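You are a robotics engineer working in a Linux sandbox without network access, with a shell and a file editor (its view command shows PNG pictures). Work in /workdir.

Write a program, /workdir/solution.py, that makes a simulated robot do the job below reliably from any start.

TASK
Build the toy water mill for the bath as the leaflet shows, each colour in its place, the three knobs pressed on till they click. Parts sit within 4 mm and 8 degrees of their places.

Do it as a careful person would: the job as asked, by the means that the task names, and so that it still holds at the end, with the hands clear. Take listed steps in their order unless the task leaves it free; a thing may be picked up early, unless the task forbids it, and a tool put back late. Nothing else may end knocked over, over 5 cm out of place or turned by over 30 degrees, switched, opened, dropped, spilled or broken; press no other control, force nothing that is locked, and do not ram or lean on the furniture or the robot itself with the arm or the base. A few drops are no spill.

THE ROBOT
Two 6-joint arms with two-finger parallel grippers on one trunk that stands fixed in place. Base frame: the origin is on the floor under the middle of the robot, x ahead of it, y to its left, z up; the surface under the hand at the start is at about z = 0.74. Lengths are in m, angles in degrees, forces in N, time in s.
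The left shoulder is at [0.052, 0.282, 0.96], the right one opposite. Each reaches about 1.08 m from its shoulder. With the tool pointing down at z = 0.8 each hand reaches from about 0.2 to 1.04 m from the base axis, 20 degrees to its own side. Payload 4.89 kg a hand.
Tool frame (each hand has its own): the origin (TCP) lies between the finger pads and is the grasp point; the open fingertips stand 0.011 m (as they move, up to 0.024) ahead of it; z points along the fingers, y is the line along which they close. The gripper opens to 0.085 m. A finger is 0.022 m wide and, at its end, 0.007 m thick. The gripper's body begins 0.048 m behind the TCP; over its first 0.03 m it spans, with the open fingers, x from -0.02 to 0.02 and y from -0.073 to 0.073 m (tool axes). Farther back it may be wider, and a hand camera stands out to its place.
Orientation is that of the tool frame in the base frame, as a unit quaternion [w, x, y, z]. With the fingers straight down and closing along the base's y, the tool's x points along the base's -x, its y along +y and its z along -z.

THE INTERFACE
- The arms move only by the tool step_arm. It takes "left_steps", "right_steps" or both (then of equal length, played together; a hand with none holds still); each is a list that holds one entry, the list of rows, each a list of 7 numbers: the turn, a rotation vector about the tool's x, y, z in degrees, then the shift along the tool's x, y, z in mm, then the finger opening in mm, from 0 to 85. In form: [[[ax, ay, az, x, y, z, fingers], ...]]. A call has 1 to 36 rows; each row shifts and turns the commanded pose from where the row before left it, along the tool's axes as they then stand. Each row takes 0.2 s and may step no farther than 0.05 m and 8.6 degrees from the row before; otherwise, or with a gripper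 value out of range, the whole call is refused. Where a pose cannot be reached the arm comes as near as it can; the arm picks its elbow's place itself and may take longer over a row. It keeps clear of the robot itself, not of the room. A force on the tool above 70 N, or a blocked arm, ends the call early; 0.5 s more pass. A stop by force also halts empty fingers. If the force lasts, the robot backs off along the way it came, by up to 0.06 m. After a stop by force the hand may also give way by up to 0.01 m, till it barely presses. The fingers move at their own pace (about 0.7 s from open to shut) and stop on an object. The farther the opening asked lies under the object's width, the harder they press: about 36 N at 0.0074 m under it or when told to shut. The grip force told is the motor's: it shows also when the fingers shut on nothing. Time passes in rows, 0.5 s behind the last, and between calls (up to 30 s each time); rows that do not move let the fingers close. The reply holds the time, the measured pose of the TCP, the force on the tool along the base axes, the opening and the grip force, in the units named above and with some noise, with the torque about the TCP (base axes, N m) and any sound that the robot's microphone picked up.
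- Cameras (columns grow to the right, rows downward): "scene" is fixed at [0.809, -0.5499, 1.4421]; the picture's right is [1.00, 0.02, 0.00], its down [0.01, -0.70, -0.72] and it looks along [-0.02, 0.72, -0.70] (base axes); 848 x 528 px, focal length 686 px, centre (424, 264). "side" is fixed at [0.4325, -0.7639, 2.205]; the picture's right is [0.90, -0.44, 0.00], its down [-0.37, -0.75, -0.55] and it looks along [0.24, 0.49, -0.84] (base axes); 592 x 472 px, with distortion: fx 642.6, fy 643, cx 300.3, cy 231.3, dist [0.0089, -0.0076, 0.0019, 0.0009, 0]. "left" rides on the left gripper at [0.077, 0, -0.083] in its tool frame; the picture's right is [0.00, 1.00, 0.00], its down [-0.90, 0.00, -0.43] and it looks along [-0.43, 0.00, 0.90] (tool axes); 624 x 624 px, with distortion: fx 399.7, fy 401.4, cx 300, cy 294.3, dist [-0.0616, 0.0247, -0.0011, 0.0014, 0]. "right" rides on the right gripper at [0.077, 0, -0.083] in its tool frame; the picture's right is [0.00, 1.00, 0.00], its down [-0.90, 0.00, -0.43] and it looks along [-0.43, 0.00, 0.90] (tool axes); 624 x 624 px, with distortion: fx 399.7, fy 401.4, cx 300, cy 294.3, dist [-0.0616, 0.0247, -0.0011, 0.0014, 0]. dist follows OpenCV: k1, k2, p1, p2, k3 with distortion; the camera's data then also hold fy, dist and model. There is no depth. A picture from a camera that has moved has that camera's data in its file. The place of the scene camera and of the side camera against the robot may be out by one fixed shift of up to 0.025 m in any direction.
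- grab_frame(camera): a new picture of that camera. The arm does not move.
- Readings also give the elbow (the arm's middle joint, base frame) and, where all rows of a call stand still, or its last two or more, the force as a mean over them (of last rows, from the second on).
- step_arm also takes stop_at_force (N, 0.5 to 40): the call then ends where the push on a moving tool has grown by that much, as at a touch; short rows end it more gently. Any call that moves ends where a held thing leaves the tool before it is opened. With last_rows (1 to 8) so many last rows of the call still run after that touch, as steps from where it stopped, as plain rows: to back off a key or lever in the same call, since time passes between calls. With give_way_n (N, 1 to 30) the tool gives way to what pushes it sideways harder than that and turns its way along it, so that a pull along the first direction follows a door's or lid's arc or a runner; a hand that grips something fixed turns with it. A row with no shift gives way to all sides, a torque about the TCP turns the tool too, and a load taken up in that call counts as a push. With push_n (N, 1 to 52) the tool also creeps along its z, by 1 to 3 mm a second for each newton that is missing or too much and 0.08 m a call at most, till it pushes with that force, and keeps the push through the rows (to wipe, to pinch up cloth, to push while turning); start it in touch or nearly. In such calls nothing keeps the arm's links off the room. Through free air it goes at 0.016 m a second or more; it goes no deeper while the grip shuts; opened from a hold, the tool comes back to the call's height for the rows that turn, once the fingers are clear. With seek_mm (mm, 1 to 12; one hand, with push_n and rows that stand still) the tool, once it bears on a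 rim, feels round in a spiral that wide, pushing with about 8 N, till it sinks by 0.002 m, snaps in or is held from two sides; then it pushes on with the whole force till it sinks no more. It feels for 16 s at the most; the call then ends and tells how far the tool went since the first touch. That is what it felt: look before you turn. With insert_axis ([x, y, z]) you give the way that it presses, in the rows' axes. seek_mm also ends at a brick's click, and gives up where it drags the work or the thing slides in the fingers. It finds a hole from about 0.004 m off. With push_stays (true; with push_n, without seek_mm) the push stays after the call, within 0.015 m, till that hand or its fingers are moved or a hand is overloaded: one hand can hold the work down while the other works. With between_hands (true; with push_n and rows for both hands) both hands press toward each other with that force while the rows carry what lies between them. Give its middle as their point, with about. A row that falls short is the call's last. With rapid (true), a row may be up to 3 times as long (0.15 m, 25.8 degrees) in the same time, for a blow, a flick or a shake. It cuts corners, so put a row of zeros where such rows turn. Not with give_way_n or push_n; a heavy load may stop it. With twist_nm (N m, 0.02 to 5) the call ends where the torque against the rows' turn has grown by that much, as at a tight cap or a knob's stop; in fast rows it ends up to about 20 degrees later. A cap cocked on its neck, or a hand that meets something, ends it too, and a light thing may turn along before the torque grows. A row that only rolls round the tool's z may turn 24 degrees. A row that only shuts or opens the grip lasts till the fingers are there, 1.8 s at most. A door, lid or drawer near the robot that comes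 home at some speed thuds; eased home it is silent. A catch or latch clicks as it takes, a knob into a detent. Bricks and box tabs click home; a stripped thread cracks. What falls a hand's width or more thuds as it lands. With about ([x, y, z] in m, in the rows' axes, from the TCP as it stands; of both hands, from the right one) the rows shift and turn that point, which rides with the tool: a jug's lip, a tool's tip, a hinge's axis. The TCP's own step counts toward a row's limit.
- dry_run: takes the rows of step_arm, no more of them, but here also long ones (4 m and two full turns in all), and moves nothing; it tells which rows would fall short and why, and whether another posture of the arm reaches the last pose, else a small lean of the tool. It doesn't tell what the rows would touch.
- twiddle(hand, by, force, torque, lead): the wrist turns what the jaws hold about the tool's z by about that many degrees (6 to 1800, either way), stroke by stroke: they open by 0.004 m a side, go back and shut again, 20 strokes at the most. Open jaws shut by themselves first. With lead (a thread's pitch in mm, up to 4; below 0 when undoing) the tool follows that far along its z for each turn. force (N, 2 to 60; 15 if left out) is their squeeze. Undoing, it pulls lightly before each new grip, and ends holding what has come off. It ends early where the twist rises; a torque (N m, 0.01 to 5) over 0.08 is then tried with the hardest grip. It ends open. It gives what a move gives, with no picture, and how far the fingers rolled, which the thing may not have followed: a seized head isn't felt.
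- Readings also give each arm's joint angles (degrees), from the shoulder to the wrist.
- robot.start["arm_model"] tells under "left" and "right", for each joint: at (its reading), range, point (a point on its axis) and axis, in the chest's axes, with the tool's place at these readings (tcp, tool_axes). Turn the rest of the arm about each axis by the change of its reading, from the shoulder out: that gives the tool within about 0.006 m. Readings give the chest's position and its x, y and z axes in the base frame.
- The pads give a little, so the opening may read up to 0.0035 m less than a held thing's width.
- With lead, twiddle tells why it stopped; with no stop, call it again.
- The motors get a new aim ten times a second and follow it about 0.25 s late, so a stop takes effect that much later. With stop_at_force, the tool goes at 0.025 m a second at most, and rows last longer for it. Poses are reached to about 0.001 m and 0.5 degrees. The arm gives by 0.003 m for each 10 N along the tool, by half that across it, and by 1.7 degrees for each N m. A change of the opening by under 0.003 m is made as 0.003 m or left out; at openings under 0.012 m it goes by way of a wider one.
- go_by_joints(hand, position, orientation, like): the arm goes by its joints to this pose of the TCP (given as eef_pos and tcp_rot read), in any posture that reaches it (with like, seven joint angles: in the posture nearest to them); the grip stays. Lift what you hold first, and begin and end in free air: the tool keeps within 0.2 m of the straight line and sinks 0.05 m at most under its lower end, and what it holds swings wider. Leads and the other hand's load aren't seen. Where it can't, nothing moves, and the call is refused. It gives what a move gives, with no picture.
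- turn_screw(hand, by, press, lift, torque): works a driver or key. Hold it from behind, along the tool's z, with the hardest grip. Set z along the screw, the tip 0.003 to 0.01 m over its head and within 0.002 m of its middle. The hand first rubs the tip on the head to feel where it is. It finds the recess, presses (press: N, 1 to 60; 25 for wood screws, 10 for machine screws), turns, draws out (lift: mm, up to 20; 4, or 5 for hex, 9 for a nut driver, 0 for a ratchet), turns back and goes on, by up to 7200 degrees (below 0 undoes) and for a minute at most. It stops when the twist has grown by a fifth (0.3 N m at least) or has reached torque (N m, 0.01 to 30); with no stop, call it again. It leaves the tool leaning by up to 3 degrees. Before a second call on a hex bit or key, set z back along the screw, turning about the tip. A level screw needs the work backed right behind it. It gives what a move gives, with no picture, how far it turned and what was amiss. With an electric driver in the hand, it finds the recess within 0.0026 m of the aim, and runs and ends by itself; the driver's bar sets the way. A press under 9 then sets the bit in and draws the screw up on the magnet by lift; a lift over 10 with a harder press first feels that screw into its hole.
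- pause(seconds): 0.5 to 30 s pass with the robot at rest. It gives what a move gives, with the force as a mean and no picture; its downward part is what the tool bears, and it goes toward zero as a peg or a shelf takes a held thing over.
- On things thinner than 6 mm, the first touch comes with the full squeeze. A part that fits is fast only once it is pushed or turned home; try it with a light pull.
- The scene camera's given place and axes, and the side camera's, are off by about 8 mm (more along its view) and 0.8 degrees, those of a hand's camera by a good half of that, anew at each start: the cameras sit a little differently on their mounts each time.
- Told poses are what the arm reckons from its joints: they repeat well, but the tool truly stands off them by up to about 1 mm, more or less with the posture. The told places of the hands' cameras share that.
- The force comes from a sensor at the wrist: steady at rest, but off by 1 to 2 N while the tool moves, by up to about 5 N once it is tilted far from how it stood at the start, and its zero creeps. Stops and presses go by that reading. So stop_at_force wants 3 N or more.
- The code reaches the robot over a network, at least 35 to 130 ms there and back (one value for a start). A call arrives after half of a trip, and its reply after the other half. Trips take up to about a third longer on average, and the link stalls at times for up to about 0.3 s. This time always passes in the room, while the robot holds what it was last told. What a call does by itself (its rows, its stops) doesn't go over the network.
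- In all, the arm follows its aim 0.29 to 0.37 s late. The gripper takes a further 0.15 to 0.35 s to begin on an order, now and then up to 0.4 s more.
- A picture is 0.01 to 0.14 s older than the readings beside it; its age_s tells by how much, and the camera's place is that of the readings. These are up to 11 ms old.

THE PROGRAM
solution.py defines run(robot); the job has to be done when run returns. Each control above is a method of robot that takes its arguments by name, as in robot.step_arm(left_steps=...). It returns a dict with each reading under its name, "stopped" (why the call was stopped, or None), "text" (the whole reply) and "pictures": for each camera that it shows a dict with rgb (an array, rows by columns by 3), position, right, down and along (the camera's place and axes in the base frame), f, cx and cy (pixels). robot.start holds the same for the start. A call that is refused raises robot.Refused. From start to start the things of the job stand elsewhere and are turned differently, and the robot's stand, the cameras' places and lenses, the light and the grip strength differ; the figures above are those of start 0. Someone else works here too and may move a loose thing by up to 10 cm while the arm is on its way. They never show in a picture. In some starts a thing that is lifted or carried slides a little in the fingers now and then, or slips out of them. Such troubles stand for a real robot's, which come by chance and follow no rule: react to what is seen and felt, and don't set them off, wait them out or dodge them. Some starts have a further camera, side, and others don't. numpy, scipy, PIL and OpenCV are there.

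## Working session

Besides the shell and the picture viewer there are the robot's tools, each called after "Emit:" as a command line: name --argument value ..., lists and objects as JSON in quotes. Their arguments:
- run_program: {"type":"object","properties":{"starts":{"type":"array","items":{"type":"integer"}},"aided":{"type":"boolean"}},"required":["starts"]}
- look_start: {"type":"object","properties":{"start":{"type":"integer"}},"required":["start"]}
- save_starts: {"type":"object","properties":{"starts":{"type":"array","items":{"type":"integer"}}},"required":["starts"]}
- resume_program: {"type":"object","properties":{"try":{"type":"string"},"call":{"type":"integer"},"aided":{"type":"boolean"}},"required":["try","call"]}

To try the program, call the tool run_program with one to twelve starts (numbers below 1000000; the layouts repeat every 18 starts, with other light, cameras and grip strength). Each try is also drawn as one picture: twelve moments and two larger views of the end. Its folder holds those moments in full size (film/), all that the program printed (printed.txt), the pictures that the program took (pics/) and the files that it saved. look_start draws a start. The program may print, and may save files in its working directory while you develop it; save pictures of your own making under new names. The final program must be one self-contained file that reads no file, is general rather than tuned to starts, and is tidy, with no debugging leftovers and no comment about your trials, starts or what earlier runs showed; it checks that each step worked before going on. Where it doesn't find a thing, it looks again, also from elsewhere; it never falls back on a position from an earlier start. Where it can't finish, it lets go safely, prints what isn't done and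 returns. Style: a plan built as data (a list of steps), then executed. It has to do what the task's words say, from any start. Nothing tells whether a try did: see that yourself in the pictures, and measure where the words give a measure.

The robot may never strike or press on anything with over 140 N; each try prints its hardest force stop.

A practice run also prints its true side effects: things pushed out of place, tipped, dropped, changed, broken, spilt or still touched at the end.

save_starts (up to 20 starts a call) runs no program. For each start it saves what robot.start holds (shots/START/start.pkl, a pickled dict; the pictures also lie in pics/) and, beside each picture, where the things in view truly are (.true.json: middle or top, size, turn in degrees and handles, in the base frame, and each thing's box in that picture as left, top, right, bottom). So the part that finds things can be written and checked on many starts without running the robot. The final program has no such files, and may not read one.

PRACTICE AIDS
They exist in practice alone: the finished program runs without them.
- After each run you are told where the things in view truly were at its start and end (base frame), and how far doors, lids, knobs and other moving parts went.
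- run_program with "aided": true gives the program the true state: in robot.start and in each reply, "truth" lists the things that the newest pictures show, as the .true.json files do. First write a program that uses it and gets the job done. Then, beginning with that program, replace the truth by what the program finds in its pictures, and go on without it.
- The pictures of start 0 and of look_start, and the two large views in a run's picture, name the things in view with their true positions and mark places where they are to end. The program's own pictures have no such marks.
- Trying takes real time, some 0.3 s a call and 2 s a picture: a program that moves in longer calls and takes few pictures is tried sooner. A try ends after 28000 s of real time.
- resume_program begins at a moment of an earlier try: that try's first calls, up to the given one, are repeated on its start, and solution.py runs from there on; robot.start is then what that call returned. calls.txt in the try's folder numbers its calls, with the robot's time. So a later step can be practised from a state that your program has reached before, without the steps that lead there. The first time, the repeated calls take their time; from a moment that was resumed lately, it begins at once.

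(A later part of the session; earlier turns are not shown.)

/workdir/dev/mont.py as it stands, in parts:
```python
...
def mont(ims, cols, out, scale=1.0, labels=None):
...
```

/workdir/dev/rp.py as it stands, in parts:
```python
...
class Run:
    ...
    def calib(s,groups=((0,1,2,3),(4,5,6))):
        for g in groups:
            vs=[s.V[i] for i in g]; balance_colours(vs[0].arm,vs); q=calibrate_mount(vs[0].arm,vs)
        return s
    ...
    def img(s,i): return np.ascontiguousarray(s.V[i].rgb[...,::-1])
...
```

View /workdir/runs/008_start1/film.png

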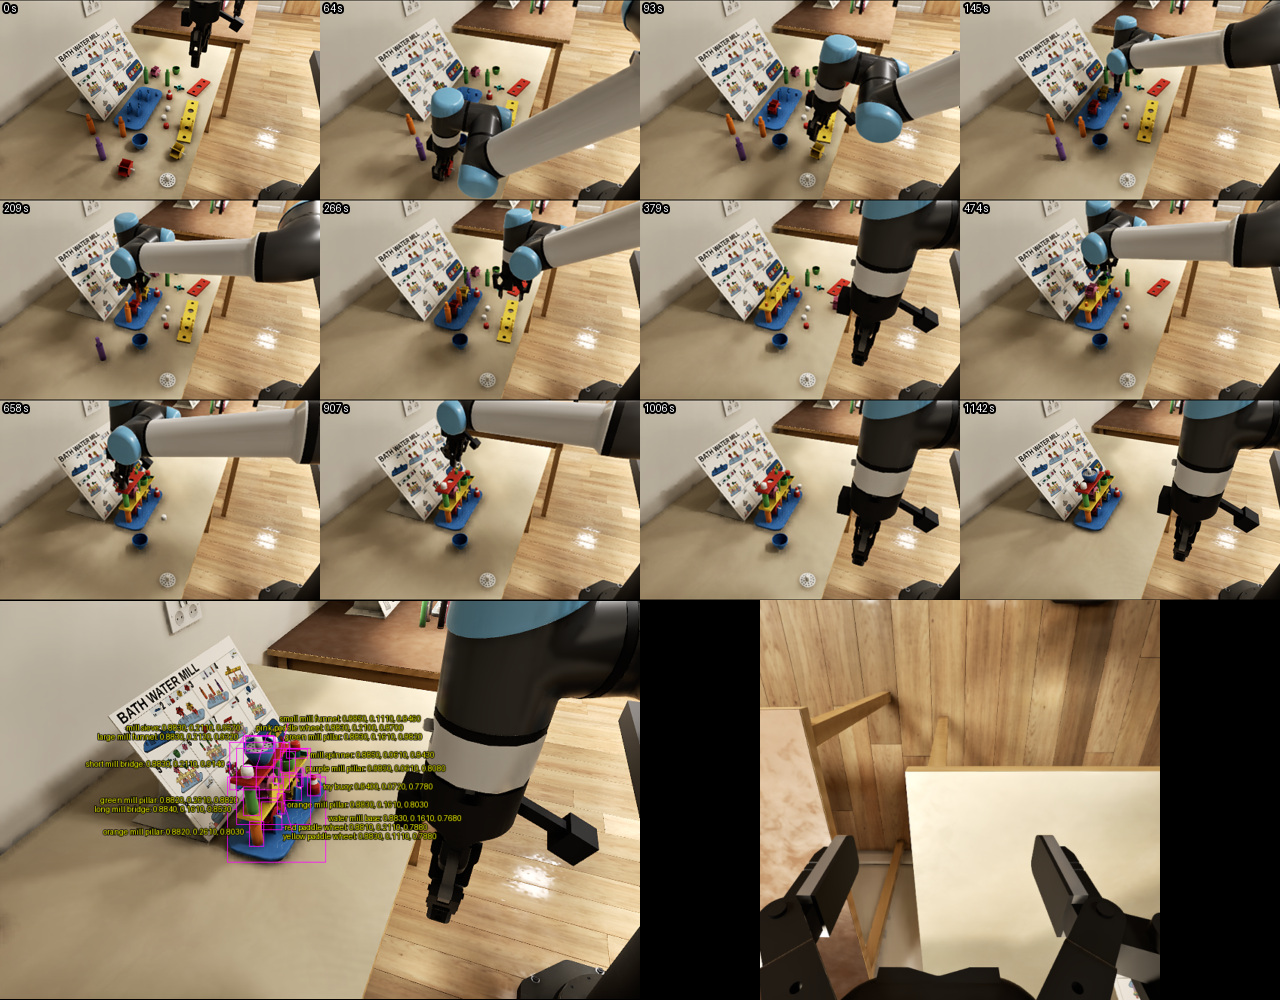

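```bash
cd /workdir; grep -n "PERFORM\|PRINT\|TAKE" runs/008_start1/out.txt | cut -c1-120; awk '/PERFORM red knob/,/PERFORM left green/' runs/008_start1/out.txt | cut -c1-220
```

```text
37:PERFORM red wheel call 16 real 28
38:TAKE red wheel left cost 0.5 bite 12 real 31
65:PERFORM yellow wheel call 32 real 59
66:TAKE yellow wheel left cost 0.5 bite 12 real 61
92:PERFORM buoy call 47 real 84
93:TAKE buoy left cost 1.2 bite 6 real 85
119:PERFORM left orange pillar call 62 real 108
120:TAKE orange pillar left cost 1.3 bite 12 real 109
146:PERFORM middle orange pillar call 77 real 132
147:TAKE orange pillar left cost 1.2 bite 12 real 133
180:PERFORM purple pillar call 97 real 166
181:TAKE purple pillar left cost 1.2 bite 12 real 167
207:PERFORM long bridge call 112 real 192
208:TAKE long bridge left cost 2.8 bite 2 real 192
240:PERFORM pink wheel call 127 real 221
241:TAKE pink wheel right cost 1.6 bite 12 real 222
257:PRINT pink wheel: the pink wheel slipped out of the fingers
258:PERFORM pink wheel call 138 real 243
289:TAKE pink wheel left cost 0.5 bite 12 real 268
318:PERFORM spinner call 171 real 296
319:TAKE spinner left cost 1.6 bite 2 real 296
347:PERFORM small funnel call 186 real 324
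348:TAKE small funnel left cost 1.6 bite 8 real 325
376:PERFORM red knob call 201 real 350
377:TAKE red knob left cost 2.3 bite 4 real 351
421:PERFORM left green pillar call 231 real 453
422:TAKE green pillar left cost 1.0 bite 12 real 454
451:PERFORM middle green pillar call 247 real 480
452:TAKE green pillar left cost 3.3 bite 4 real 481
480:PERFORM short bridge call 262 real 508
481:TAKE short bridge left cost 3.8 bite 0.5 real 508
511:PERFORM left white knob call 277 real 537
512:TAKE white knob left cost 2.1 bite 4 real 537
556:PERFORM middle white knob call 307 real 661
557:TAKE white knob left cost 2.0 bite 4 real 662
569:PRINT middle white knob: the white knob slipped out of the fingers
570:PERFORM middle white knob call 315 real 671
591:TAKE white knob left cost 2.0 bite 4 real 688
671:PRINT middle white knob: the middle white knob doesn't go into its place
682:PERFORM middle white knob call 386 real 784
683:TAKE white knob left cost 2.0 bite 4 real 785
693:PRINT middle white knob: the white knob slipped out of the fingers
694:PERFORM middle white knob call 392 real 792
715:TAKE white knob left cost 2.0 bite 4 real 810
795:PRINT middle white knob: the middle white knob doesn't go into its place
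799:PRINT middle white knob: the white knob slipped out of the fingers
800:PERFORM middle white knob call 458 real 909
821:TAKE white knob left cost 5.8 bite 0.5 real 928
866:PERFORM large funnel call 504 real 1071
867:TAKE large funnel left cost 0.8 bite 12 real 1072
896:PERFORM sieve call 520 real 1101
897:TAKE sieve left cost 0.8 bite 6 real 1103
927:PRINT The water mill is built.
PERFORM red knob call 201 real 350
TAKE red knob left cost 2.3 bite 4 real 351
  #202 t479 l n12  [733.2 229.2 880. ] F [-0.19, 0.41, 0.44] w 33.3  g-p [ 0.1 -0.1  0.8]
  #203 LOOK left pic 68
    fit red knob v1 44/45 cov 0.88 at [736.1 227.5 750.7] d [ 0.41 -0.38  0.01  0.    0.   -2.62] sd [0.19 0.14 0.4 ] 
  #204 t484 l n7 6 [733.6 229.3 767.7] F [-0.52, 0.89, -0.12] w 33.3  g-p [ 0.2 -0.5  0.4]
  #205 LOOK left pic 69
    fit red knob v1 40/62 cov 0.69 at [736.4 227.2 750.5] d [ 0.31 -0.37 -0.13  0.   -0.   -0.07] sd [0.33 0.19 0.37] 
  #206 t486 l n1  [733.7 229.3 767.8] F [-0.49, 0.9, 0.08] w 21.6 
INSERT  real 358
  #207 t489 l n10  [733.5 229.3 885.5] F [-1.0, 0.87, 0.28] w 21.6  g-p [ 0.3 -0.5  0.4]
  #208 t492 l n13  [882.2  65.3 912.1] F [-0.7, 0.64, -0.08] w 21.6  g-p [ 0.1 -0.5  0.2]
  #209 LOOK left pic 70
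    held red knob 31/40 d [ 0.11 -0.15 -0.53  0.03 -0.02 -0.01] 
    fit base v1 77/77 cov 0.89 at [882.9 161.4 768. ] d [-0.21 -0.24 -0.    0.    0.    0.02] sd [0.32 0.34 0.4 ] true-est [ 0.11 -0.4   0.  ] tilt 0 yaw -89.0
    fit purple pillar v1 17/18 cov 0.81 at [883.7  61.4 808. ] d [ 0.11 -0.17  0.01  0.01  0.01  0.  ] sd [0.29 0.36 0.2 ] true-est [ 0.3  -0.4  -0.03] tilt 0 yaw -127.0
  #210 t494 l n4 6 [882.3  64.8 899.7] F [-0.26, 0.62, 0.02] w 21.6  g-p [-0.1 -0.3 -0.3]
  #211 LOOK left pic 71
    held red knob 31/39 d [ 0.17 -0.26 -0.04 -0.01  0.01 -0.  ] 
    fit base v2 157/157 cov 0.92 at [882.8 161.5 768. ] d [-0.07  0.11 -0.01  0.    0.   -0.  ] sd [0.32 0.34 0.4 ] true-est [ 0.18 -0.51  0.01] tilt 0 yaw -89.0
    fit purple pillar v2 25/26 cov 0.84 at [883.7  61.3 808. ] d [ 0.1  -0.17  0.01  0.02 -0.    0.  ] sd [0.28 0.35 0.2 ] true-est [ 0.28 -0.33 -0.03] tilt 0 yaw -127.0
  #212 t496 l n4  [882.4  65.  893.1] F [-0.67, 0.59, -0.47] w 21.6  g-p [-0.4 -0.3  0.3]
  #213 t499 l n14 5 [882.2  65.  880.1] F [-0.4, 0.1, 0.8] w 21.6 stopped in row 13 (left hand): TOUCH g-p [-0.2 -0.3 -3.2]
PRESS  real 374
  #214 t501 l n5  [882.3  64.8 880. ] F [-0.52, 0.1, 3.72] w 21.6  g-p [-0.2 -0.2 -1.9]
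  #215 t503 l n5  [882.6  64.7 880. ] F [-0.97, 0.37, 6.91] w 21.6  g-p [-0.5 -0.2 -3.9]
  #216 t504 l n5  [883.1  64.6 879.7] F [-1.29, 0.52, 10.1] w 21.6  g-p [-0.9 -0.1 -5.6]
  #217 t506 l n5  [883.   64.2 879.7] F [-0.68, 0.86, 13.18] w 21.6  g-p [-0.8  0.2 -7.6]
  #218 t508 l n5  [883.2  64.4 879.5] F [-1.25, 0.3, 16.35] w 21.6  g-p [-1.  -0.  -9.4]
  #219 t510 l n5  [883.3  64.2 878.7] F [-1.57, 0.18, 18.67] w 21.6  g-p [ -1.1   0.1 -10.6]
  #220 t512 l n5  [883.   64.4 877.1] F [-0.83, 0.17, 19.34] w 21.6  g-p [ -0.7  -0.1 -11. ]
  #221 t513 l n5  [883.3  64.3 875.8] F [-1.67, 0.82, 20.58] w 21.6  g-p [ -1.   -0.  -11.7]
  #222 t515 l n5  [883.   64.2 874.9] F [-1.01, 0.71, 22.25] w 21.6  g-p [ -0.7   0.  -12.8]
  #223 t517 l n5  [882.6  64.6 873.2] F [-2.25, 0.14, 24.42] w 21.6 heard: snap g-p [ -0.3  -0.4 -13.1]
  #224 t519 l n5  [882.8  64.6 873.3] F [-3.22, -0.2, 26.36] w 21.6  g-p [ -0.5  -0.4 -15.2]
  #225 t520 l n5  [883.   64.6 873.2] F [-3.77, 0.1, 30.96] w 21.6  g-p [ -0.7  -0.4 -17.1]
  #226 t522 l n5  [882.7  64.5 873.2] F [-3.05, 0.6, 34.24] w 21.6  g-p [ -0.3  -0.4 -19.1]
  #227 t524 l n5  [882.9  64.5 873.2] F [-3.55, 0.83, 37.56] w 21.6  g-p [ -0.5  -0.5 -21.1]
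  #228 t527 l n10  [882.1  65.1 873.4] F [0.95, -1.36, 3.43] w 21.6  g-p [-0.1 -0.4 -0.2]
RELEASE  real 445
  #229 t528 l n1  [882.1  65.  873.3] F [-0.21, 0.28, 0.08] w 30.5 
  #230 t531 l n10  [881.9  65.7 909.1] F [-0.46, 0.62, -0.21] w 30.5  g-p [ 0.1 -1.   2.2]
  #231 LOOK left pic 72
    fit base v1 77/77 cov 0.92 at [882.9 161.9 768. ] d [ 0.11  0.35 -0.    0.   -0.    0.05] sd [0.31 0.35 0.4 ] true-est [ 0.07 -0.86  0.  ] tilt 0 yaw -89.0
    fit red knob v1 43/51 cov 0.67 at [884.7  61.2 861.2] d [ 0.41 -0.45  0.55  0.09  0.2  -0.02] sd [0.3  0.51 0.74] 
PERFORM left green pillar call 231 real 453
```

```bash
cd /workdir; sed -n '241,257p;520,569p;591,625p' runs/008_start1/out.txt | grep -v "fit base\|LOOK" | cut -c1-190
```

```text
TAKE pink wheel right cost 1.6 bite 12 real 222
  #128 t303 l n24  [ 520.6  500.  1038.4] F [-0.27, 0.73, -0.44] w 58.5  g-p [-0.6  0.   1.6]
  #129 t309 r n26  [916.8 -97.4 871.2] F [1.4, -0.25, 0.92] w 70.3  g-p [0.1 0.1 0.4]
    fit pink wheel v1 58/60 cov 0.97 at [917.5 -95.  765.4] d [-0.07  0.47 -0.02  0.    0.    0.31] sd [0.17 0.46 0.39] true-est [-0.48 -0.    0.57] tilt 0 yaw -108.0
  #131 t315 r n6 6 [917.1 -96.5 772.6] F [1.19, -0.03, 1.3] w 70.3  g-p [-0.2 -0.4  0.2]
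    fit pink wheel v1 94/97 cov 0.83 at [917.8 -94.8 765.9] d [ 0.36  0.23  0.52  0.    0.   -0.24] sd [0.13 0.34 0.24] true-est [-0.84 -0.24  0.05] tilt 0 yaw -108.0
  #133 t316 r n1  [917.2 -96.6 772.9] F [1.44, 0.06, 1.85] w 57.7 
PUT_DOWN  real 233
  #134 t319 r n10  [917.2 -96.4 890.1] F [0.95, -0.43, 0.64] w 57.7  g-p [-0.3 -0.5 -0.1]
  #135 t323 r n17  [660.8  83.2 889.6] F [1.19, 0.07, 0.94] w 58.0  g-p [-0.8 -0.1  0.5]
    held pink wheel 94/94 d [ 0.03 -0.57 -6.24  0.27  0.11 -0.  ] true-est [ 0.19 -0.52  0.29] tilt 0 yaw -89.0
  #137 t329 r n6 6 [660.   83.7 785. ] F [1.35, -0.01, 1.64] w 56.8  g-p [-0.   0.  -0.7]
  #138 t329 r n8 4 [660.   83.7 785.1] F [1.5, -0.3, 1.7] w 51.5 stopped in row 1 (right hand): the held thing left the tool; the commanded pose is now the measured one g-p [-0.   0.  -8.8]
PRINT pink wheel: the pink wheel slipped out of the fingers
INSERT  real 543
  #283 t643 l n10  [763.1 132.8 885.7] F [-0.71, 0.86, 0.34] w 21.6  g-p [ 0.4 -0.2  0.3]
  #284 t647 l n15  [878.  262.  976.9] F [-0.07, 0.38, 0.2] w 21.6  g-p [ 0.9 -0.2  0.3]
    held white knob 22/39 d [ 0.06 -0.05  0.06 -0.02  0.05  0.  ] 
    fit green pillar v1 27/27 cov 0.77 at [880.9 261.7 882.6] d [ 0.23  0.33  0.02 -0.24  0.08 -0.01] sd [0.3  0.08 0.2 ] true-est [ 0.14  0.32 -0.62] tilt 0 yaw -151.0
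  #286 t649 l n4 6 [878.2 262.3 965.7] F [-0.41, 0.5, 0.3] w 21.6  g-p [ 0.1 -0.7  0.4]
    held white knob 19/39 d [-0.01  0.01  0.13 -0.01  0.09 -0.01] 
    fit green pillar v2 50/51 cov 0.77 at [880.8 261.8 882.6] d [ 0.01 -0.09  0.01  0.01  0.06 -0.01] sd [0.29 0.06 0.2 ] true-est [ 0.16  0.23 -0.62] tilt 0 yaw -151.0
  #288 t651 l n4  [878.6 261.  959.9] F [-0.24, 0.58, 0.37] w 21.6  g-p [-0.3  0.7  0. ]
  #289 t654 l n13 5 [878.2 261.6 947.7] F [-0.1, 0.77, 5.17] w 21.6 stopped in row 13 (left hand): TOUCH g-p [ 0.1  0.1 -3.4]
PRESS  real 561
  #290 t656 l n5  [878.3 261.6 947.6] F [-0.22, 0.66, 3.94] w 21.6  g-p [ 0.1  0.1 -2. ]
  #291 t658 l n5  [878.6 261.5 947.5] F [-0.57, 0.69, 7.23] w 21.6  g-p [-0.1  0.2 -3.9]
  #292 t660 l n5  [878.9 261.5 947.4] F [-0.8, 0.81, 10.57] w 21.6  g-p [-0.4  0.2 -5.8]
  #293 t662 l n5  [879.1 261.5 947.2] F [-0.21, 0.26, 14.15] w 21.6  g-p [-0.5  0.2 -7.6]
  #294 t663 l n5  [879.3 261.4 946.9] F [0.13, 0.18, 17.21] w 21.6  g-p [-0.7  0.3 -9.3]
  #295 t665 l n5  [879.4 261.5 945.5] F [-0.02, 0.42, 19.35] w 21.6  g-p [-0.7  0.2 -9.9]
  #296 t667 l n5  [879.  261.1 944.6] F [0.45, 0.83, 20.45] w 21.6  g-p [ -0.3   0.6 -11. ]
  #297 t669 l n5  [879.4 261.2 943. ] F [0.28, 0.75, 22.85] w 21.6  g-p [ -0.6   0.5 -11.4]
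  #298 t670 l n5  [879.1 261.4 942.9] F [0.2, 0.13, 25.41] w 21.6  g-p [ -0.3   0.3 -13.3]
  #299 t672 l n5  [879.4 261.5 942.9] F [-0.33, 0.18, 29.12] w 21.6  g-p [ -0.5   0.2 -15.3]
  #300 t674 l n5  [879.4 261.5 942.9] F [-0.55, 0.37, 32.24] w 21.6  g-p [ -0.5   0.2 -17.3]
  #301 t676 l n5  [879.6 261.5 942.8] F [-0.97, 0.89, 35.73] w 21.6  g-p [ -0.6   0.2 -19.2]
  #302 t677 l n5  [879.7 261.6 942.8] F [-1.06, 0.27, 38.8] w 21.6  g-p [ -0.6   0.1 -21.2]
  #303 t679 l n5  [879.9 261.5 942.9] F [-1.29, 0.36, 42.18] w 21.6  g-p [ -0.8   0.2 -23.3]
  #304 t682 l n10  [877.9 261.3 943.4] F [0.91, 0.18, 6.2] w 21.6  g-p [ 0.4  0.4 -0.5]
RELEASE  real 655
  #305 t684 l n1  [877.8 261.3 943.5] F [0.39, 0.41, 0.67] w 30.5 
  #306 t686 l n10  [877.7 261.5 979.8] F [-0.12, 0.4, 0.34] w 30.5  g-p [0.6 0.2 2.1]
    fit white knob v1 46/59 cov 0.74 at [882.  261.5 930. ] d [ 1.13  0.03  1.39 -0.25  0.09  0.02] sd [0.55 0.08 0.75] 
PERFORM middle white knob call 307 real 661
TAKE white knob left cost 2.0 bite 4 real 662
  #308 t690 l n10  [877.6 261.6 983.8] F [0.07, 0.65, -0.16] w 30.5  g-p [0.7 0.1 1.9]
  #309 t694 l n14  [758.2 188.2 880.2] F [0.18, 0.63, 0.32] w 33.3  g-p [0.6 0.1 2.4]
    fit white knob v1 45/45 cov 0.93 at [761.9 187.7 750.6] d [ 0.54 -0.19 -0.   -0.   -0.   -1.42] sd [0.21 0.11 0.4 ] 
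  #311 t700 l n7 6 [758.7 188.1 768.7] F [-0.39, 0.74, 0.71] w 33.3  g-p [ 0.6  0.1 -0.6]
    fit white knob v1 35/62 cov 0.59 at [762.2 187.5 750.5] d [ 0.25 -0.17 -0.16 -0.    0.    0.01] sd [0.37 0.13 0.37] 
  #313 t701 l n1  [758.7 188.1 768.9] F [-0.43, 0.72, 0.83] w 21.6 
INSERT  real 668
  #314 t704 l n10  [758.7 187.9 887.4] F [-0.44, 0.81, 0.31] w 21.6  g-p [ 0.6  0.3 -0.5]
  #315 t706 l n13  [765.5 186.7 976.8] F [-0.7, 0.5, -0.5] w 12.3 heard: thud stopped in row 6 (left hand): the held thing left the tool; the commanded pose is now the measured one g-p [113.
PRINT middle white knob: the white knob slipped out of the fingers
TAKE white knob left cost 2.0 bite 4 real 688
  #331 t744 r n24  [ 519.9 -480.1 1039.4] F [0.1, 0.11, 0.06] w 85.1  g-p [0.1 0.1 0.6]
  #332 t749 l n22  [609.8  88.6 882.1] F [-0.49, 0.46, 0.47] w 33.3  g-p [-0.4 -0.  -0.9]
    fit white knob v1 33/44 cov 0.95 at [612.6  88.1 750.7] d [ 0.64  0.22  0.01  0.   -0.   -0.08] sd [0.23 0.12 0.4 ] 
  #334 t755 l n7 6 [610.7  89.  768.7] F [-0.15, 0.24, 0.0] w 33.3  g-p [-0.7 -0.2 -0.6]
    fit white knob v1 36/62 cov 0.75 at [613.2  87.8 750.7] d [ 0.62 -0.33  0.05  0.    0.   -0.01] sd [0.36 0.13 0.36] 
  #336 t757 l n1  [610.7  89.  768.7] F [-0.14, 0.18, 0.0] w 21.6 
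INSERT  real 696
  #337 t760 l n10  [610.1  89.1 887.3] F [-0.71, 0.98, 0.09] w 21.6  g-p [-0.1 -0.3 -0.6]
  #338 t764 l n16  [879.7 161.7 978.6] F [0.04, 0.34, 0.3] w 21.6  g-p [ 0.2 -0.2 -1.3]
    held white knob 24/39 d [0.2  0.09 0.26 0.02 0.06 0.  ] 
    fit green pillar v1 21/25 cov 0.76 at [883.2 162.1 882.3] d [ 0.88  0.94  0.03 -0.14  0.09 -0.  ] sd [0.3  0.16 0.2 ] true-est [-0.15 -0.08 -0.35] tilt 0 yaw -176.0
  #340 t765 l n4 6 [880.6 162.  966.4] F [-0.36, 0.21, 0.5] w 21.6  g-p [-0.1  0.5 -0.2]
    held white knob 22/39 d [-0.02  0.01  0.    0.02  0.06 -0.  ] 
    fit green pillar v2 36/47 cov 0.75 at [883.2 162.1 882.3] d [ 0.1  -0.06  0.02 -0.    0.01  0.  ] sd [0.29 0.13 0.2 ] true-est [-0.17 -0.05 -0.33] tilt 0 yaw -176.0
  #342 t767 l n4  [881.7 162.5 960.3] F [0.12, 0.09, 0.37] w 21.6  g-p [-1.2  0.  -0.1]
  #343 t769 l n13 5 [881.5 162.4 957.8] F [-0.4, 0.5, 0.9] w 21.6 stopped in row 6 (left hand): TOUCH g-p [ -1.    0.1 -13.1]
  #344 t770 l n3  [881.5 162.2 962.5] F [-0.18, 0.19, -0.07] w 21.6  g-p [-1.   0.3  0.8]
  #345 t772 l n4 6 [881.5 162.3 965.8] F [-0.14, 0.5, 0.05] w 21.6  g-p [-1.   0.2  0.4]
    held white knob 23/39 d [-0.01 -0.03  0.02  0.03  0.06 -0.  ] 
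    fit green pillar v2 36/47 cov 0.75 at [883.1 162.  882.4] d [-0.14  0.01  0.01 -0.04  0.02 -0.  ] sd [0.29 0.14 0.2 ] true-est [-0.13  0.01 -0.38] tilt 0 yaw -176.0
  #347 t774 l n4  [880.3 162.8 960.2] F [-0.7, 0.37, 0.33] w 21.6  g-p [ 0.2 -0.3  0. ]
  #348 t776 l n13 5 [880.2 162.7 957.7] F [-0.3, 0.6, 1.0] w 21.6 stopped in row 6 (left hand): TOUCH g-p [  0.3  -0.2 -12.9]
  #349 t777 l n3  [880.3 162.6 962.6] F [-0.33, 0.31, 0.36] w 21.6  g-p [ 0.2 -0.1  0.6]
  #350 t779 l n4 6 [880.  162.7 965.9] F [0.08, 0.49, 0.23] w 21.6  g-p [ 0.5 -0.2  0.3]
    held white knob 22/39 d [-0.03 -0.05  0.01  0.02  0.06  0.  ] 
```

```bash
cd /workdir; sed -n '671,693p;724,737p;795,799p;820,927p' runs/008_start1/out.txt | grep -v "fit base" | cut -c1-170; grep -o "heard.*" runs/008_start1/out.txt | cut -c1-40 | sort | uniq -c
```

```text
PRINT middle white knob: the middle white knob doesn't go into its place
PUT_DOWN  real 771
  #380 t820 l n10  [878.1 162.8 977.3] F [-0.13, 0.85, 0.31] w 21.6  g-p [-0.1 -0.2 -0.2]
  #381 t824 l n16  [732.4  25.6 886.2] F [0.31, 0.33, 0.51] w 21.6  g-p [-0.2  0.1 -0. ]
  #382 LOOK left pic 113
    held white knob 29/38 d [ 0.03 -0.03 -0.02  0.    0.13  0.01] 
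  #383 t830 l n7 6 [732.4  25.6 774.5] F [0.0, 0.47, 0.26] w 21.6  g-p [-0.3  0.2 -0.3]
  #384 t832 l n8 4 [732.5  25.3 768.4] F [-1.36, 0.66, 4.08] w 21.6 stopped in row 8 (left hand): TOUCH g-p [-0.4  0.5 -2.2]
RELEASE  real 783
  #385 t833 l n1  [732.5  25.3 768.4] F [-0.28, 0.17, 0.32] w 30.0 
  #386 t836 l n10  [732.4  25.6 882.9] F [-0.42, 0.36, 0.69] w 30.0  g-p [-0.3  0.2  0.2]
PERFORM middle white knob call 386 real 784
TAKE white knob left cost 2.0 bite 4 real 785
  #387 t838 l n6  [732.5  25.6 882.8] F [-0.51, 0.14, 0.12] w 33.3  g-p [-0.1  0.1 -0.2]
  #388 LOOK left pic 114
    fit white knob v1 34/46 cov 0.93 at [733.6  21.2 750.7] d [-1.43 -3.89  0.01  0.   -0.    4.14] sd [0.24 0.15 0.4 ] 
  #389 t844 l n7 6 [731.3  21.6 767.6] F [0.0, 0.21, 0.61] w 33.3  g-p [-0.3  0.   0.5]
  #390 LOOK left pic 115
    fit white knob v1 40/62 cov 0.57 at [734.4  20.4 750.7] d [ 0.78 -0.77 -0.   -0.    0.    0.11] sd [0.37 0.12 0.36] 
  #391 t846 l n1  [731.3  21.6 767.8] F [0.06, 0.43, 0.85] w 22.1 
INSERT  real 790
  #392 t848 l n10  [731.1  21.5 884.5] F [-0.4, 0.5, 0.6] w 12.0 stopped in row 9 (left hand): the held thing left the tool; the commanded pose is now the measured one g-
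PRINT middle white knob: the white knob slipped out of the fingers
INSERT  real 819
  #414 t903 l n10  [594.1 136.  887.5] F [-0.51, 0.46, 0.6] w 21.6  g-p [ 0.1  0.  -0.8]
  #415 t907 l n16  [880.7 162.7 978.8] F [-0.12, 0.57, 0.32] w 21.6  g-p [ 0.1  0.  -1.3]
  #416 LOOK left pic 125
    held white knob 26/40 d [-0.84  0.39 -0.63  0.04  0.12 -0.  ] 
    fit green pillar v1 19/23 cov 0.76 at [883.  162.  882.5] d [-0.12 -0.04  0.    0.03 -0.02 -0.  ] sd [0.33 0.17 0.2 ] true-est [-0.04 -0.04 -0.45] tilt 0 yaw -176.0
  #417 t909 l n4 6 [881.3 162.1 967.3] F [-0.22, 0.25, 0.27] w 21.6  g-p [-0.2  0.2  0. ]
  #418 LOOK left pic 126
    held white knob 23/40 d [-0.09  0.06  0.06  0.03  0.07  0.  ] 
    fit green pillar v2 33/43 cov 0.75 at [883.  162.  882.4] d [ 0.   -0.    0.01 -0.01  0.   -0.  ] sd [0.32 0.14 0.2 ] true-est [ 0.02 -0.02 -0.43] tilt 0 yaw -176.0
  #419 t911 l n4  [881.3 162.2 961.5] F [-0.29, 0.35, 0.69] w 21.6  g-p [-0.2  0.  -0.3]
  #420 t913 l n13 5 [881.2 162.1 957.9] F [-0.1, 0.4, 1.4] w 21.6 stopped in row 6 (left hand): TOUCH g-p [ -0.1   0.1 -12.2]
PRINT middle white knob: the middle white knob doesn't go into its place
PUT_DOWN  real 904
  #457 t965 l n10  [878.5 162.6 977.4] F [-0.41, 0.8, 0.23] w 21.6  g-p [ 0.1 -0.3  0.6]
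  #458 t968 l n16  [732.6  25.3 943.9] F [-0.5, 1.1, 0.9] w 10.4 heard: thud stopped in row 12 (left hand): the held thing left the tool; the commanded pose is now the me
PRINT middle white knob: the white knob slipped out of the fingers
    find white knob ('143/155', array([857.7,  -3.2, 750.4]), array([-0.,  0.,  1.]), '')
TAKE white knob left cost 5.8 bite 0.5 real 928
  #474 t1006 r n24  [ 519.2 -479.6 1039.6] F [0.6, -0.13, 0.03] w 85.1  g-p [ 0.8 -0.4  0.4]
  #475 t1013 l n28  [852.1  -8.3 881.3] F [-0.07, 0.64, 0.63] w 33.9  g-p [1.6 0.4 0.8]
  #476 LOOK left pic 141
    fit white knob v1 44/47 cov 0.85 at [857.9  -3.2 750.7] d [ 0.2  -0.    0.01  0.    0.   -0.62] sd [0.18 0.21 0.4 ] 
  #477 t1019 l n7 6 [853.2  -8.  770.8] F [0.11, 0.31, 0.56] w 33.9  g-p [0.6 0.1 0.2]
  #478 LOOK left pic 142
    fit white knob v1 12/61 cov 0.18 at [858.1  -3.  750.5] d [ 0.23  0.2  -0.12 -0.    0.    0.03] sd [0.34 0.42 0.36] 
  #479 t1021 l n1  [853.2  -8.  770.9] F [0.11, 0.32, 0.66] w 22.1 
INSERT  real 939
  #480 t1024 l n10  [853.4  -8.5 888.9] F [-0.33, 0.98, 0.32] w 22.1  g-p [ 0.4  0.6 -0.1]
  #481 t1028 l n19  [877.  163.1 979.8] F [-0.01, 0.68, 1.45] w 22.1  g-p [-0.1  0.4 -0.1]
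  #482 LOOK left pic 143
    held white knob 20/41 d [ 0.12 -0.1   0.15 -0.03  0.04  0.  ] 
    fit green pillar v1 30/39 cov 0.75 at [883.  162.  882.4] d [ 0.21  0.02  0.02 -0.01  0.01 -0.  ] sd [0.31 0.16 0.2 ] true-est [-0.03  0.02 -0.43] tilt 0 yaw -176.0
  #483 t1030 l n4 6 [876.9 163.1 969.1] F [0.07, 0.54, 0.87] w 22.1  g-p [-0.2  0.5 -0.5]
  #484 LOOK left pic 144
    held white knob 25/42 d [ 0.1  -0.1  -0.37 -0.03  0.13  0.  ] 
    fit green pillar v2 53/76 cov 0.75 at [883.  162.  882.5] d [-0.12 -0.02  0.01  0.02 -0.02 -0.  ] sd [0.3  0.13 0.2 ] true-est [ 0.03 -0.03 -0.48] tilt 0 yaw -176.0
  #485 t1032 l n4  [876.6 164.  963. ] F [-0.29, 0.86, 1.17] w 22.1  g-p [-0.2 -0.2 -0. ]
  #486 t1036 l n13 5 [876.5 163.5 950.3] F [-0.12, 0.7, 5.96] w 22.1 stopped in row 13 (left hand): TOUCH g-p [-0.1  0.3 -3. ]
PRESS  real 955
  #487 t1037 l n5  [876.6 163.5 950.2] F [-0.01, 0.68, 4.77] w 22.1  g-p [ 0.   0.2 -1.8]
  #488 t1039 l n5  [876.8 163.4 950.1] F [-0.21, 0.69, 7.96] w 22.1  g-p [ 0.   0.3 -3.7]
  #489 t1041 l n5  [877.3 163.2 950.2] F [-0.41, 0.76, 11.04] w 22.1  g-p [-0.4  0.4 -5.8]
  #490 t1042 l n5  [877.9 163.3 949.9] F [-0.6, 1.0, 14.18] w 22.1  g-p [-0.9  0.3 -7.5]
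  #491 t1044 l n5  [878.5 163.4 949. ] F [-0.78, 1.55, 16.15] w 21.6 heard: snap g-p [-1.3  0.2 -8.6]
  #492 t1046 l n5  [878.5 163.4 949. ] F [-1.01, 1.54, 19.25] w 21.6  g-p [ -1.3   0.2 -10.6]
  #493 t1048 l n5  [879.  163.2 948.8] F [-1.14, 1.72, 23.6] w 21.6  g-p [ -1.7   0.3 -12.4]
  #494 t1050 l n5  [879.6 163.  946.7] F [-0.87, 1.5, 23.7] w 21.6  g-p [ -2.1   0.5 -12.3]
  #495 t1051 l n5  [879.3 162.9 944.3] F [-0.52, 1.85, 22.03] w 21.6  g-p [ -1.8   0.6 -11.9]
  #496 t1053 l n5  [879.4 163.1 944.2] F [-1.06, 1.24, 25.58] w 21.6  g-p [ -1.9   0.4 -13.8]
  #497 t1055 l n5  [879.1 162.8 944.2] F [-1.26, 2.16, 28.71] w 21.6  g-p [ -1.5   0.7 -15.8]
  #498 t1057 l n5  [879.8 162.9 944.2] F [-1.96, 1.54, 32.41] w 21.6  g-p [ -2.1   0.5 -17.8]
  #499 t1058 l n5  [880.1 162.7 944.2] F [-2.47, 1.65, 35.31] w 21.6  g-p [ -2.3   0.7 -19.8]
  #500 t1060 l n5  [879.8 162.7 944.2] F [-2.93, 1.82, 38.61] w 21.6  g-p [ -1.9   0.7 -21.8]
  #501 t1063 l n10  [878.  163.1 944.4] F [0.8, 0.71, 3.73] w 21.6  g-p [-1.6  0.7 -0.2]
RELEASE  real 1060
  #502 t1064 l n1  [877.8 162.8 944.3] F [0.39, 0.15, 3.72] w 30.0 
  #503 t1067 l n10  [877.3 163.5 979.7] F [-0.44, 0.83, 1.04] w 30.5  g-p [-0.9  0.3  0.9]
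  #504 LOOK left pic 145
    fit white knob v1 38/58 cov 0.65 at [883.5 160.7 929.4] d [ 0.44 -1.15  0.85 -0.51  0.04 -0.08] sd [0.61 0.18 0.69] 
PERFORM large funnel call 504 real 1071
TAKE large funnel left cost 0.8 bite 12 real 1072
  #505 t1071 l n10  [877.5 163.6 984.1] F [0.17, 0.76, 0.89] w 30.5  g-p [-1.1  0.2  1.8]
  #506 t1076 l n16  [787.6 351.4 873.7] F [-0.35, 0.83, 0.73] w 68.3  g-p [-1.8  0.3  2.6]
  #507 LOOK left pic 146
    fit large funnel v1 96/96 cov 0.88 at [787.5 351.7 762. ] d [ 0.67 -0.12  0.03  0.    0.    0.4 ] sd [0.21 0.07 0.38] true-est [-0.47  0.33 -0.03] tilt 0 yaw -70.0
  #508 t1081 l n6 6 [786.4 351.1 785.7] F [-0.45, 0.52, 0.57] w 68.3  g-p [0.  0.4 0.2]
  #509 LOOK left pic 147
    fit large funnel v1 119/127 cov 0.87 at [787.4 351.8 762. ] d [-0.09  0.15  0.02  0.01  0.   -0.02] sd [0.3  0.07 0.28] true-est [-0.38  0.19 -0.04] tilt 0 yaw -70.0
  #510 t1083 l n1  [786.4 351.  785.9] F [-0.49, 0.46, 0.75] w 55.2 
INSERT  real 1080
  #511 t1086 l n10  [786.4 350.8 903.6] F [-0.26, 0.95, 0.4] w 55.2  g-p [0.  0.7 0.1]
  #512 t1090 l n20  [881.  212.1 987.3] F [-0.3, 0.94, 0.08] w 55.2  g-p [ 0.1  0.  -0.4]
  #513 LOOK left pic 148
    held large funnel 53/82 d [-0.05  0.09 -0.14  0.02 -0.06 -0.04] true-est [-0.61 -0.3   0.49] tilt 0 yaw -138.0
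    fit short bridge v1 99/118 cov 0.84 at [883.3 211.4 914.1] d [ 0.95 -0.13 -0.02 -0.02 -0.   -0.17] sd [0.08 0.2  0.18] true-est [-0.32 -0.44 -0.06] tilt 0 yaw -89.0
  #514 t1093 l n4 6 [882.6 212.4 972.9] F [-0.47, 0.81, 0.26] w 55.2  g-p [ 0.2 -0.1  0. ]
  #515 LOOK left pic 149
    held large funnel 47/77 d [-0.03  0.01 -0.01 -0.02 -0.05  0.02] true-est [ 0.01 -0.54 -0.1 ] tilt 0 yaw -138.0
    fit short bridge v2 182/216 cov 0.83 at [883.3 211.5 914. ] d [ 0.03 -0.   -0.03 -0.05  0.02 -0.02] sd [0.09 0.22 0.19] true-est [-0.35 -0.47 -0.03] tilt 0 yaw -89.0
  #516 t1095 l n4  [882.5 212.4 967.1] F [-0.47, 0.87, 0.47] w 55.2  g-p [ 0.4 -0.1 -0.2]
  #517 t1098 l n11 5 [882.7 212.6 955.7] F [-1.18, 0.56, 3.94] w 55.2  g-p [ 0.2 -0.3 -1.5]
RELEASE  real 1097
  #518 t1099 l n1  [882.8 212.4 953.8] F [-0.73, 0.68, 1.47] w 64.4 
  #519 t1102 l n10  [882.7 212.7 993.7] F [-0.82, 0.75, 0.18] w 64.4  g-p [ 0.2 -0.4 -0.3]
  #520 LOOK left pic 150
    fit large funnel v1 51/66 cov 0.81 at [883.1 211.6 932. ] d [-0.25  0.02  0.03  0.35  0.43  0.  ] sd [0.25 0.41 0.57] true-est [-0.07  0.38  0.01] tilt 0 yaw -138.0
PERFORM sieve call 520 real 1101
TAKE sieve left cost 0.8 bite 6 real 1103
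  #521 t1109 l n21  [649.4 439.4 878. ] F [-0.19, 0.91, 0.49] w 26.3  g-p [-0.1 -0.8 -0.6]
  #522 LOOK left pic 151
    fit sieve v1 49/49 cov 0.89 at [652.  439.7 753. ] d [0.44 0.13 0.01 0.   0.   0.56] sd [0.23 0.12 0.39] true-est [ 0.   -0.66 -0.01] tilt 0 yaw -56.0
  #523 t1114 l n6 6 [650.  438.6 774.9] F [0.13, 0.76, 0.41] w 26.3  g-p [-0.2  0.1 -0.6]
  #524 LOOK left pic 152
    fit sieve v1 44/66 cov 0.68 at [653.1 439.7 752.9] d [ 1.12  0.03 -0.12 -0.    0.    0.07] sd [0.28 0.13 0.35] true-est [-1.11 -0.69  0.11] tilt 0 yaw -56.0
  #525 t1116 l n1  [650.  438.6 775. ] F [0.18, 0.82, 0.45] w 13.7 
INSERT  real 1111
  #526 t1119 l n10  [649.8 438.4 893.7] F [-0.87, 0.51, 0.08] w 13.7  g-p [-0.   0.3 -0.7]
  #527 t1124 l n21  [ 879.5  211.  1008.9] F [-0.01, 0.3, 0.44] w 13.7  g-p [0.4 0.4 0.4]
  #528 LOOK left pic 153
    held sieve 33/55 d [-0.14 -0.05  0.38  0.01  0.25  0.05] true-est [-0.5  -0.03 -0.25] tilt 0 yaw -77.0
    fit large funnel v1 20/38 cov 0.65 at [882.7 211.7 932. ] d [ 0.44  0.98  0.03 -0.06  0.02 -0.  ] sd [0.27 0.11 0.19] true-est [0.25 0.33 0.03] tilt 0 yaw -138.0
  #529 t1126 l n4 6 [880.1 211.4 998.2] F [-0.37, 0.57, 1.12] w 13.7  g-p [-0.4  0.2 -0.4]
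  #530 LOOK left pic 154
    held sieve 33/55 d [-0.16  0.01  0.03 -0.    0.12  0.02] true-est [-0.23 -0.36 -0.62] tilt 0 yaw -77.0
    fit large funnel v2 52/86 cov 0.58 at [882.9 211.7 932. ] d [-0.01 -0.03  0.01 -0.03  0.02 -0.  ] sd [0.21 0.1  0.19] true-est [0.06 0.27 0.03] tilt 0 yaw -138.0
  #531 t1128 l n4  [880.2 211.4 991.3] F [-0.31, 0.73, 0.75] w 13.7  g-p [-0.2  0.2  0.5]
  #532 t1130 l n10 5 [879.8 211.5 980.8] F [-0.27, 0.37, 0.56] w 13.7  g-p [0.2 0.1 0.2]
RELEASE  real 1124
  #533 t1132 l n1  [879.8 211.4 980.8] F [-0.24, 0.42, 0.58] w 21.6 
  #534 t1134 l n10  [ 880.1  211.5 1018.3] F [-0.33, 0.4, 0.04] w 21.6  g-p [-0.1  0.1 -0.5]
  #535 LOOK left pic 155
    fit sieve v1 40/42 cov 0.82 at [881.7 211.5 959.3] d [-1.24 -0.21 -1.63  0.    0.33  0.05] sd [0.66 0.31 0.73] true-est [ 1.33 -0.47 -2.28] tilt 0 yaw -77.0
  #536 t1140 l n22  [ 519.5  499.7 1040.3] F [-0.53, 1.02, -0.07] w 21.6  g-p [ 0.5  0.3 -0.3]
  #537 t1142 r n6  [ 519.4 -479.6 1039.1] F [0.53, 0.38, -0.22] w 85.1  g-p [ 0.6 -0.4  0.9]
PRINT The water mill is built.
      1 heard: snap g-p [ -0.3  -0.4 -13.1]
      1 heard: snap g-p [-1.3  0.2 -8.6]
      1 heard: thud stopped in row 12 (left hand
      1 heard: thud stopped in row 6 (left hand)
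```

```bash
cd /workdir; grep -n "LOOK\|^[A-Z]" runs/008_start1/out.txt | sed -n '/PERFORM middle white/,$p' | awk '{printf "%s ", ($3=="LOOK"? $NF : $0)}' | sed 's/real [0-9]*//g' | cut -c1-900; cd dev; python3 - <<'E'
from rp import *
R=Run('008').calib()
ids=[89,90,94,102,103,104,105,115,124,125,142,144]
mont([R.img(i)[270:470,200:400] for i in ids],6,'../view/a.png',1.3,ids)
E
```

```text
556:PERFORM middle white knob call 307  557:TAKE white knob left cost 2.0 bite 4  93 94 566:INSERT   569:PRINT middle white knob: the white knob slipped out of the fingers 570:PERFORM middle white knob call 315  571:SURVEY   95 96 97 98 99 100 101 591:TAKE white knob left cost 2.0 bite 4  102 103 600:INSERT   104 105 106 107 108 109 110 111 112 671:PRINT middle white knob: the middle white knob doesn't go into its place 672:PUT_DOWN   113 679:RELEASE   682:PERFORM middle white knob call 386  683:TAKE white knob left cost 2.0 bite 4  114 115 691:INSERT   693:PRINT middle white knob: the white knob slipped out of the fingers 694:PERFORM middle white knob call 392  695:SURVEY   116 117 118 119 120 121 122 715:TAKE white knob left cost 2.0 bite 4  123 124 724:INSERT   125 126 127 128 129 130 131 132 133 795:PRINT middle white knob: the middle white knob doesn't go into its place 796:PUT_DOWN
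```

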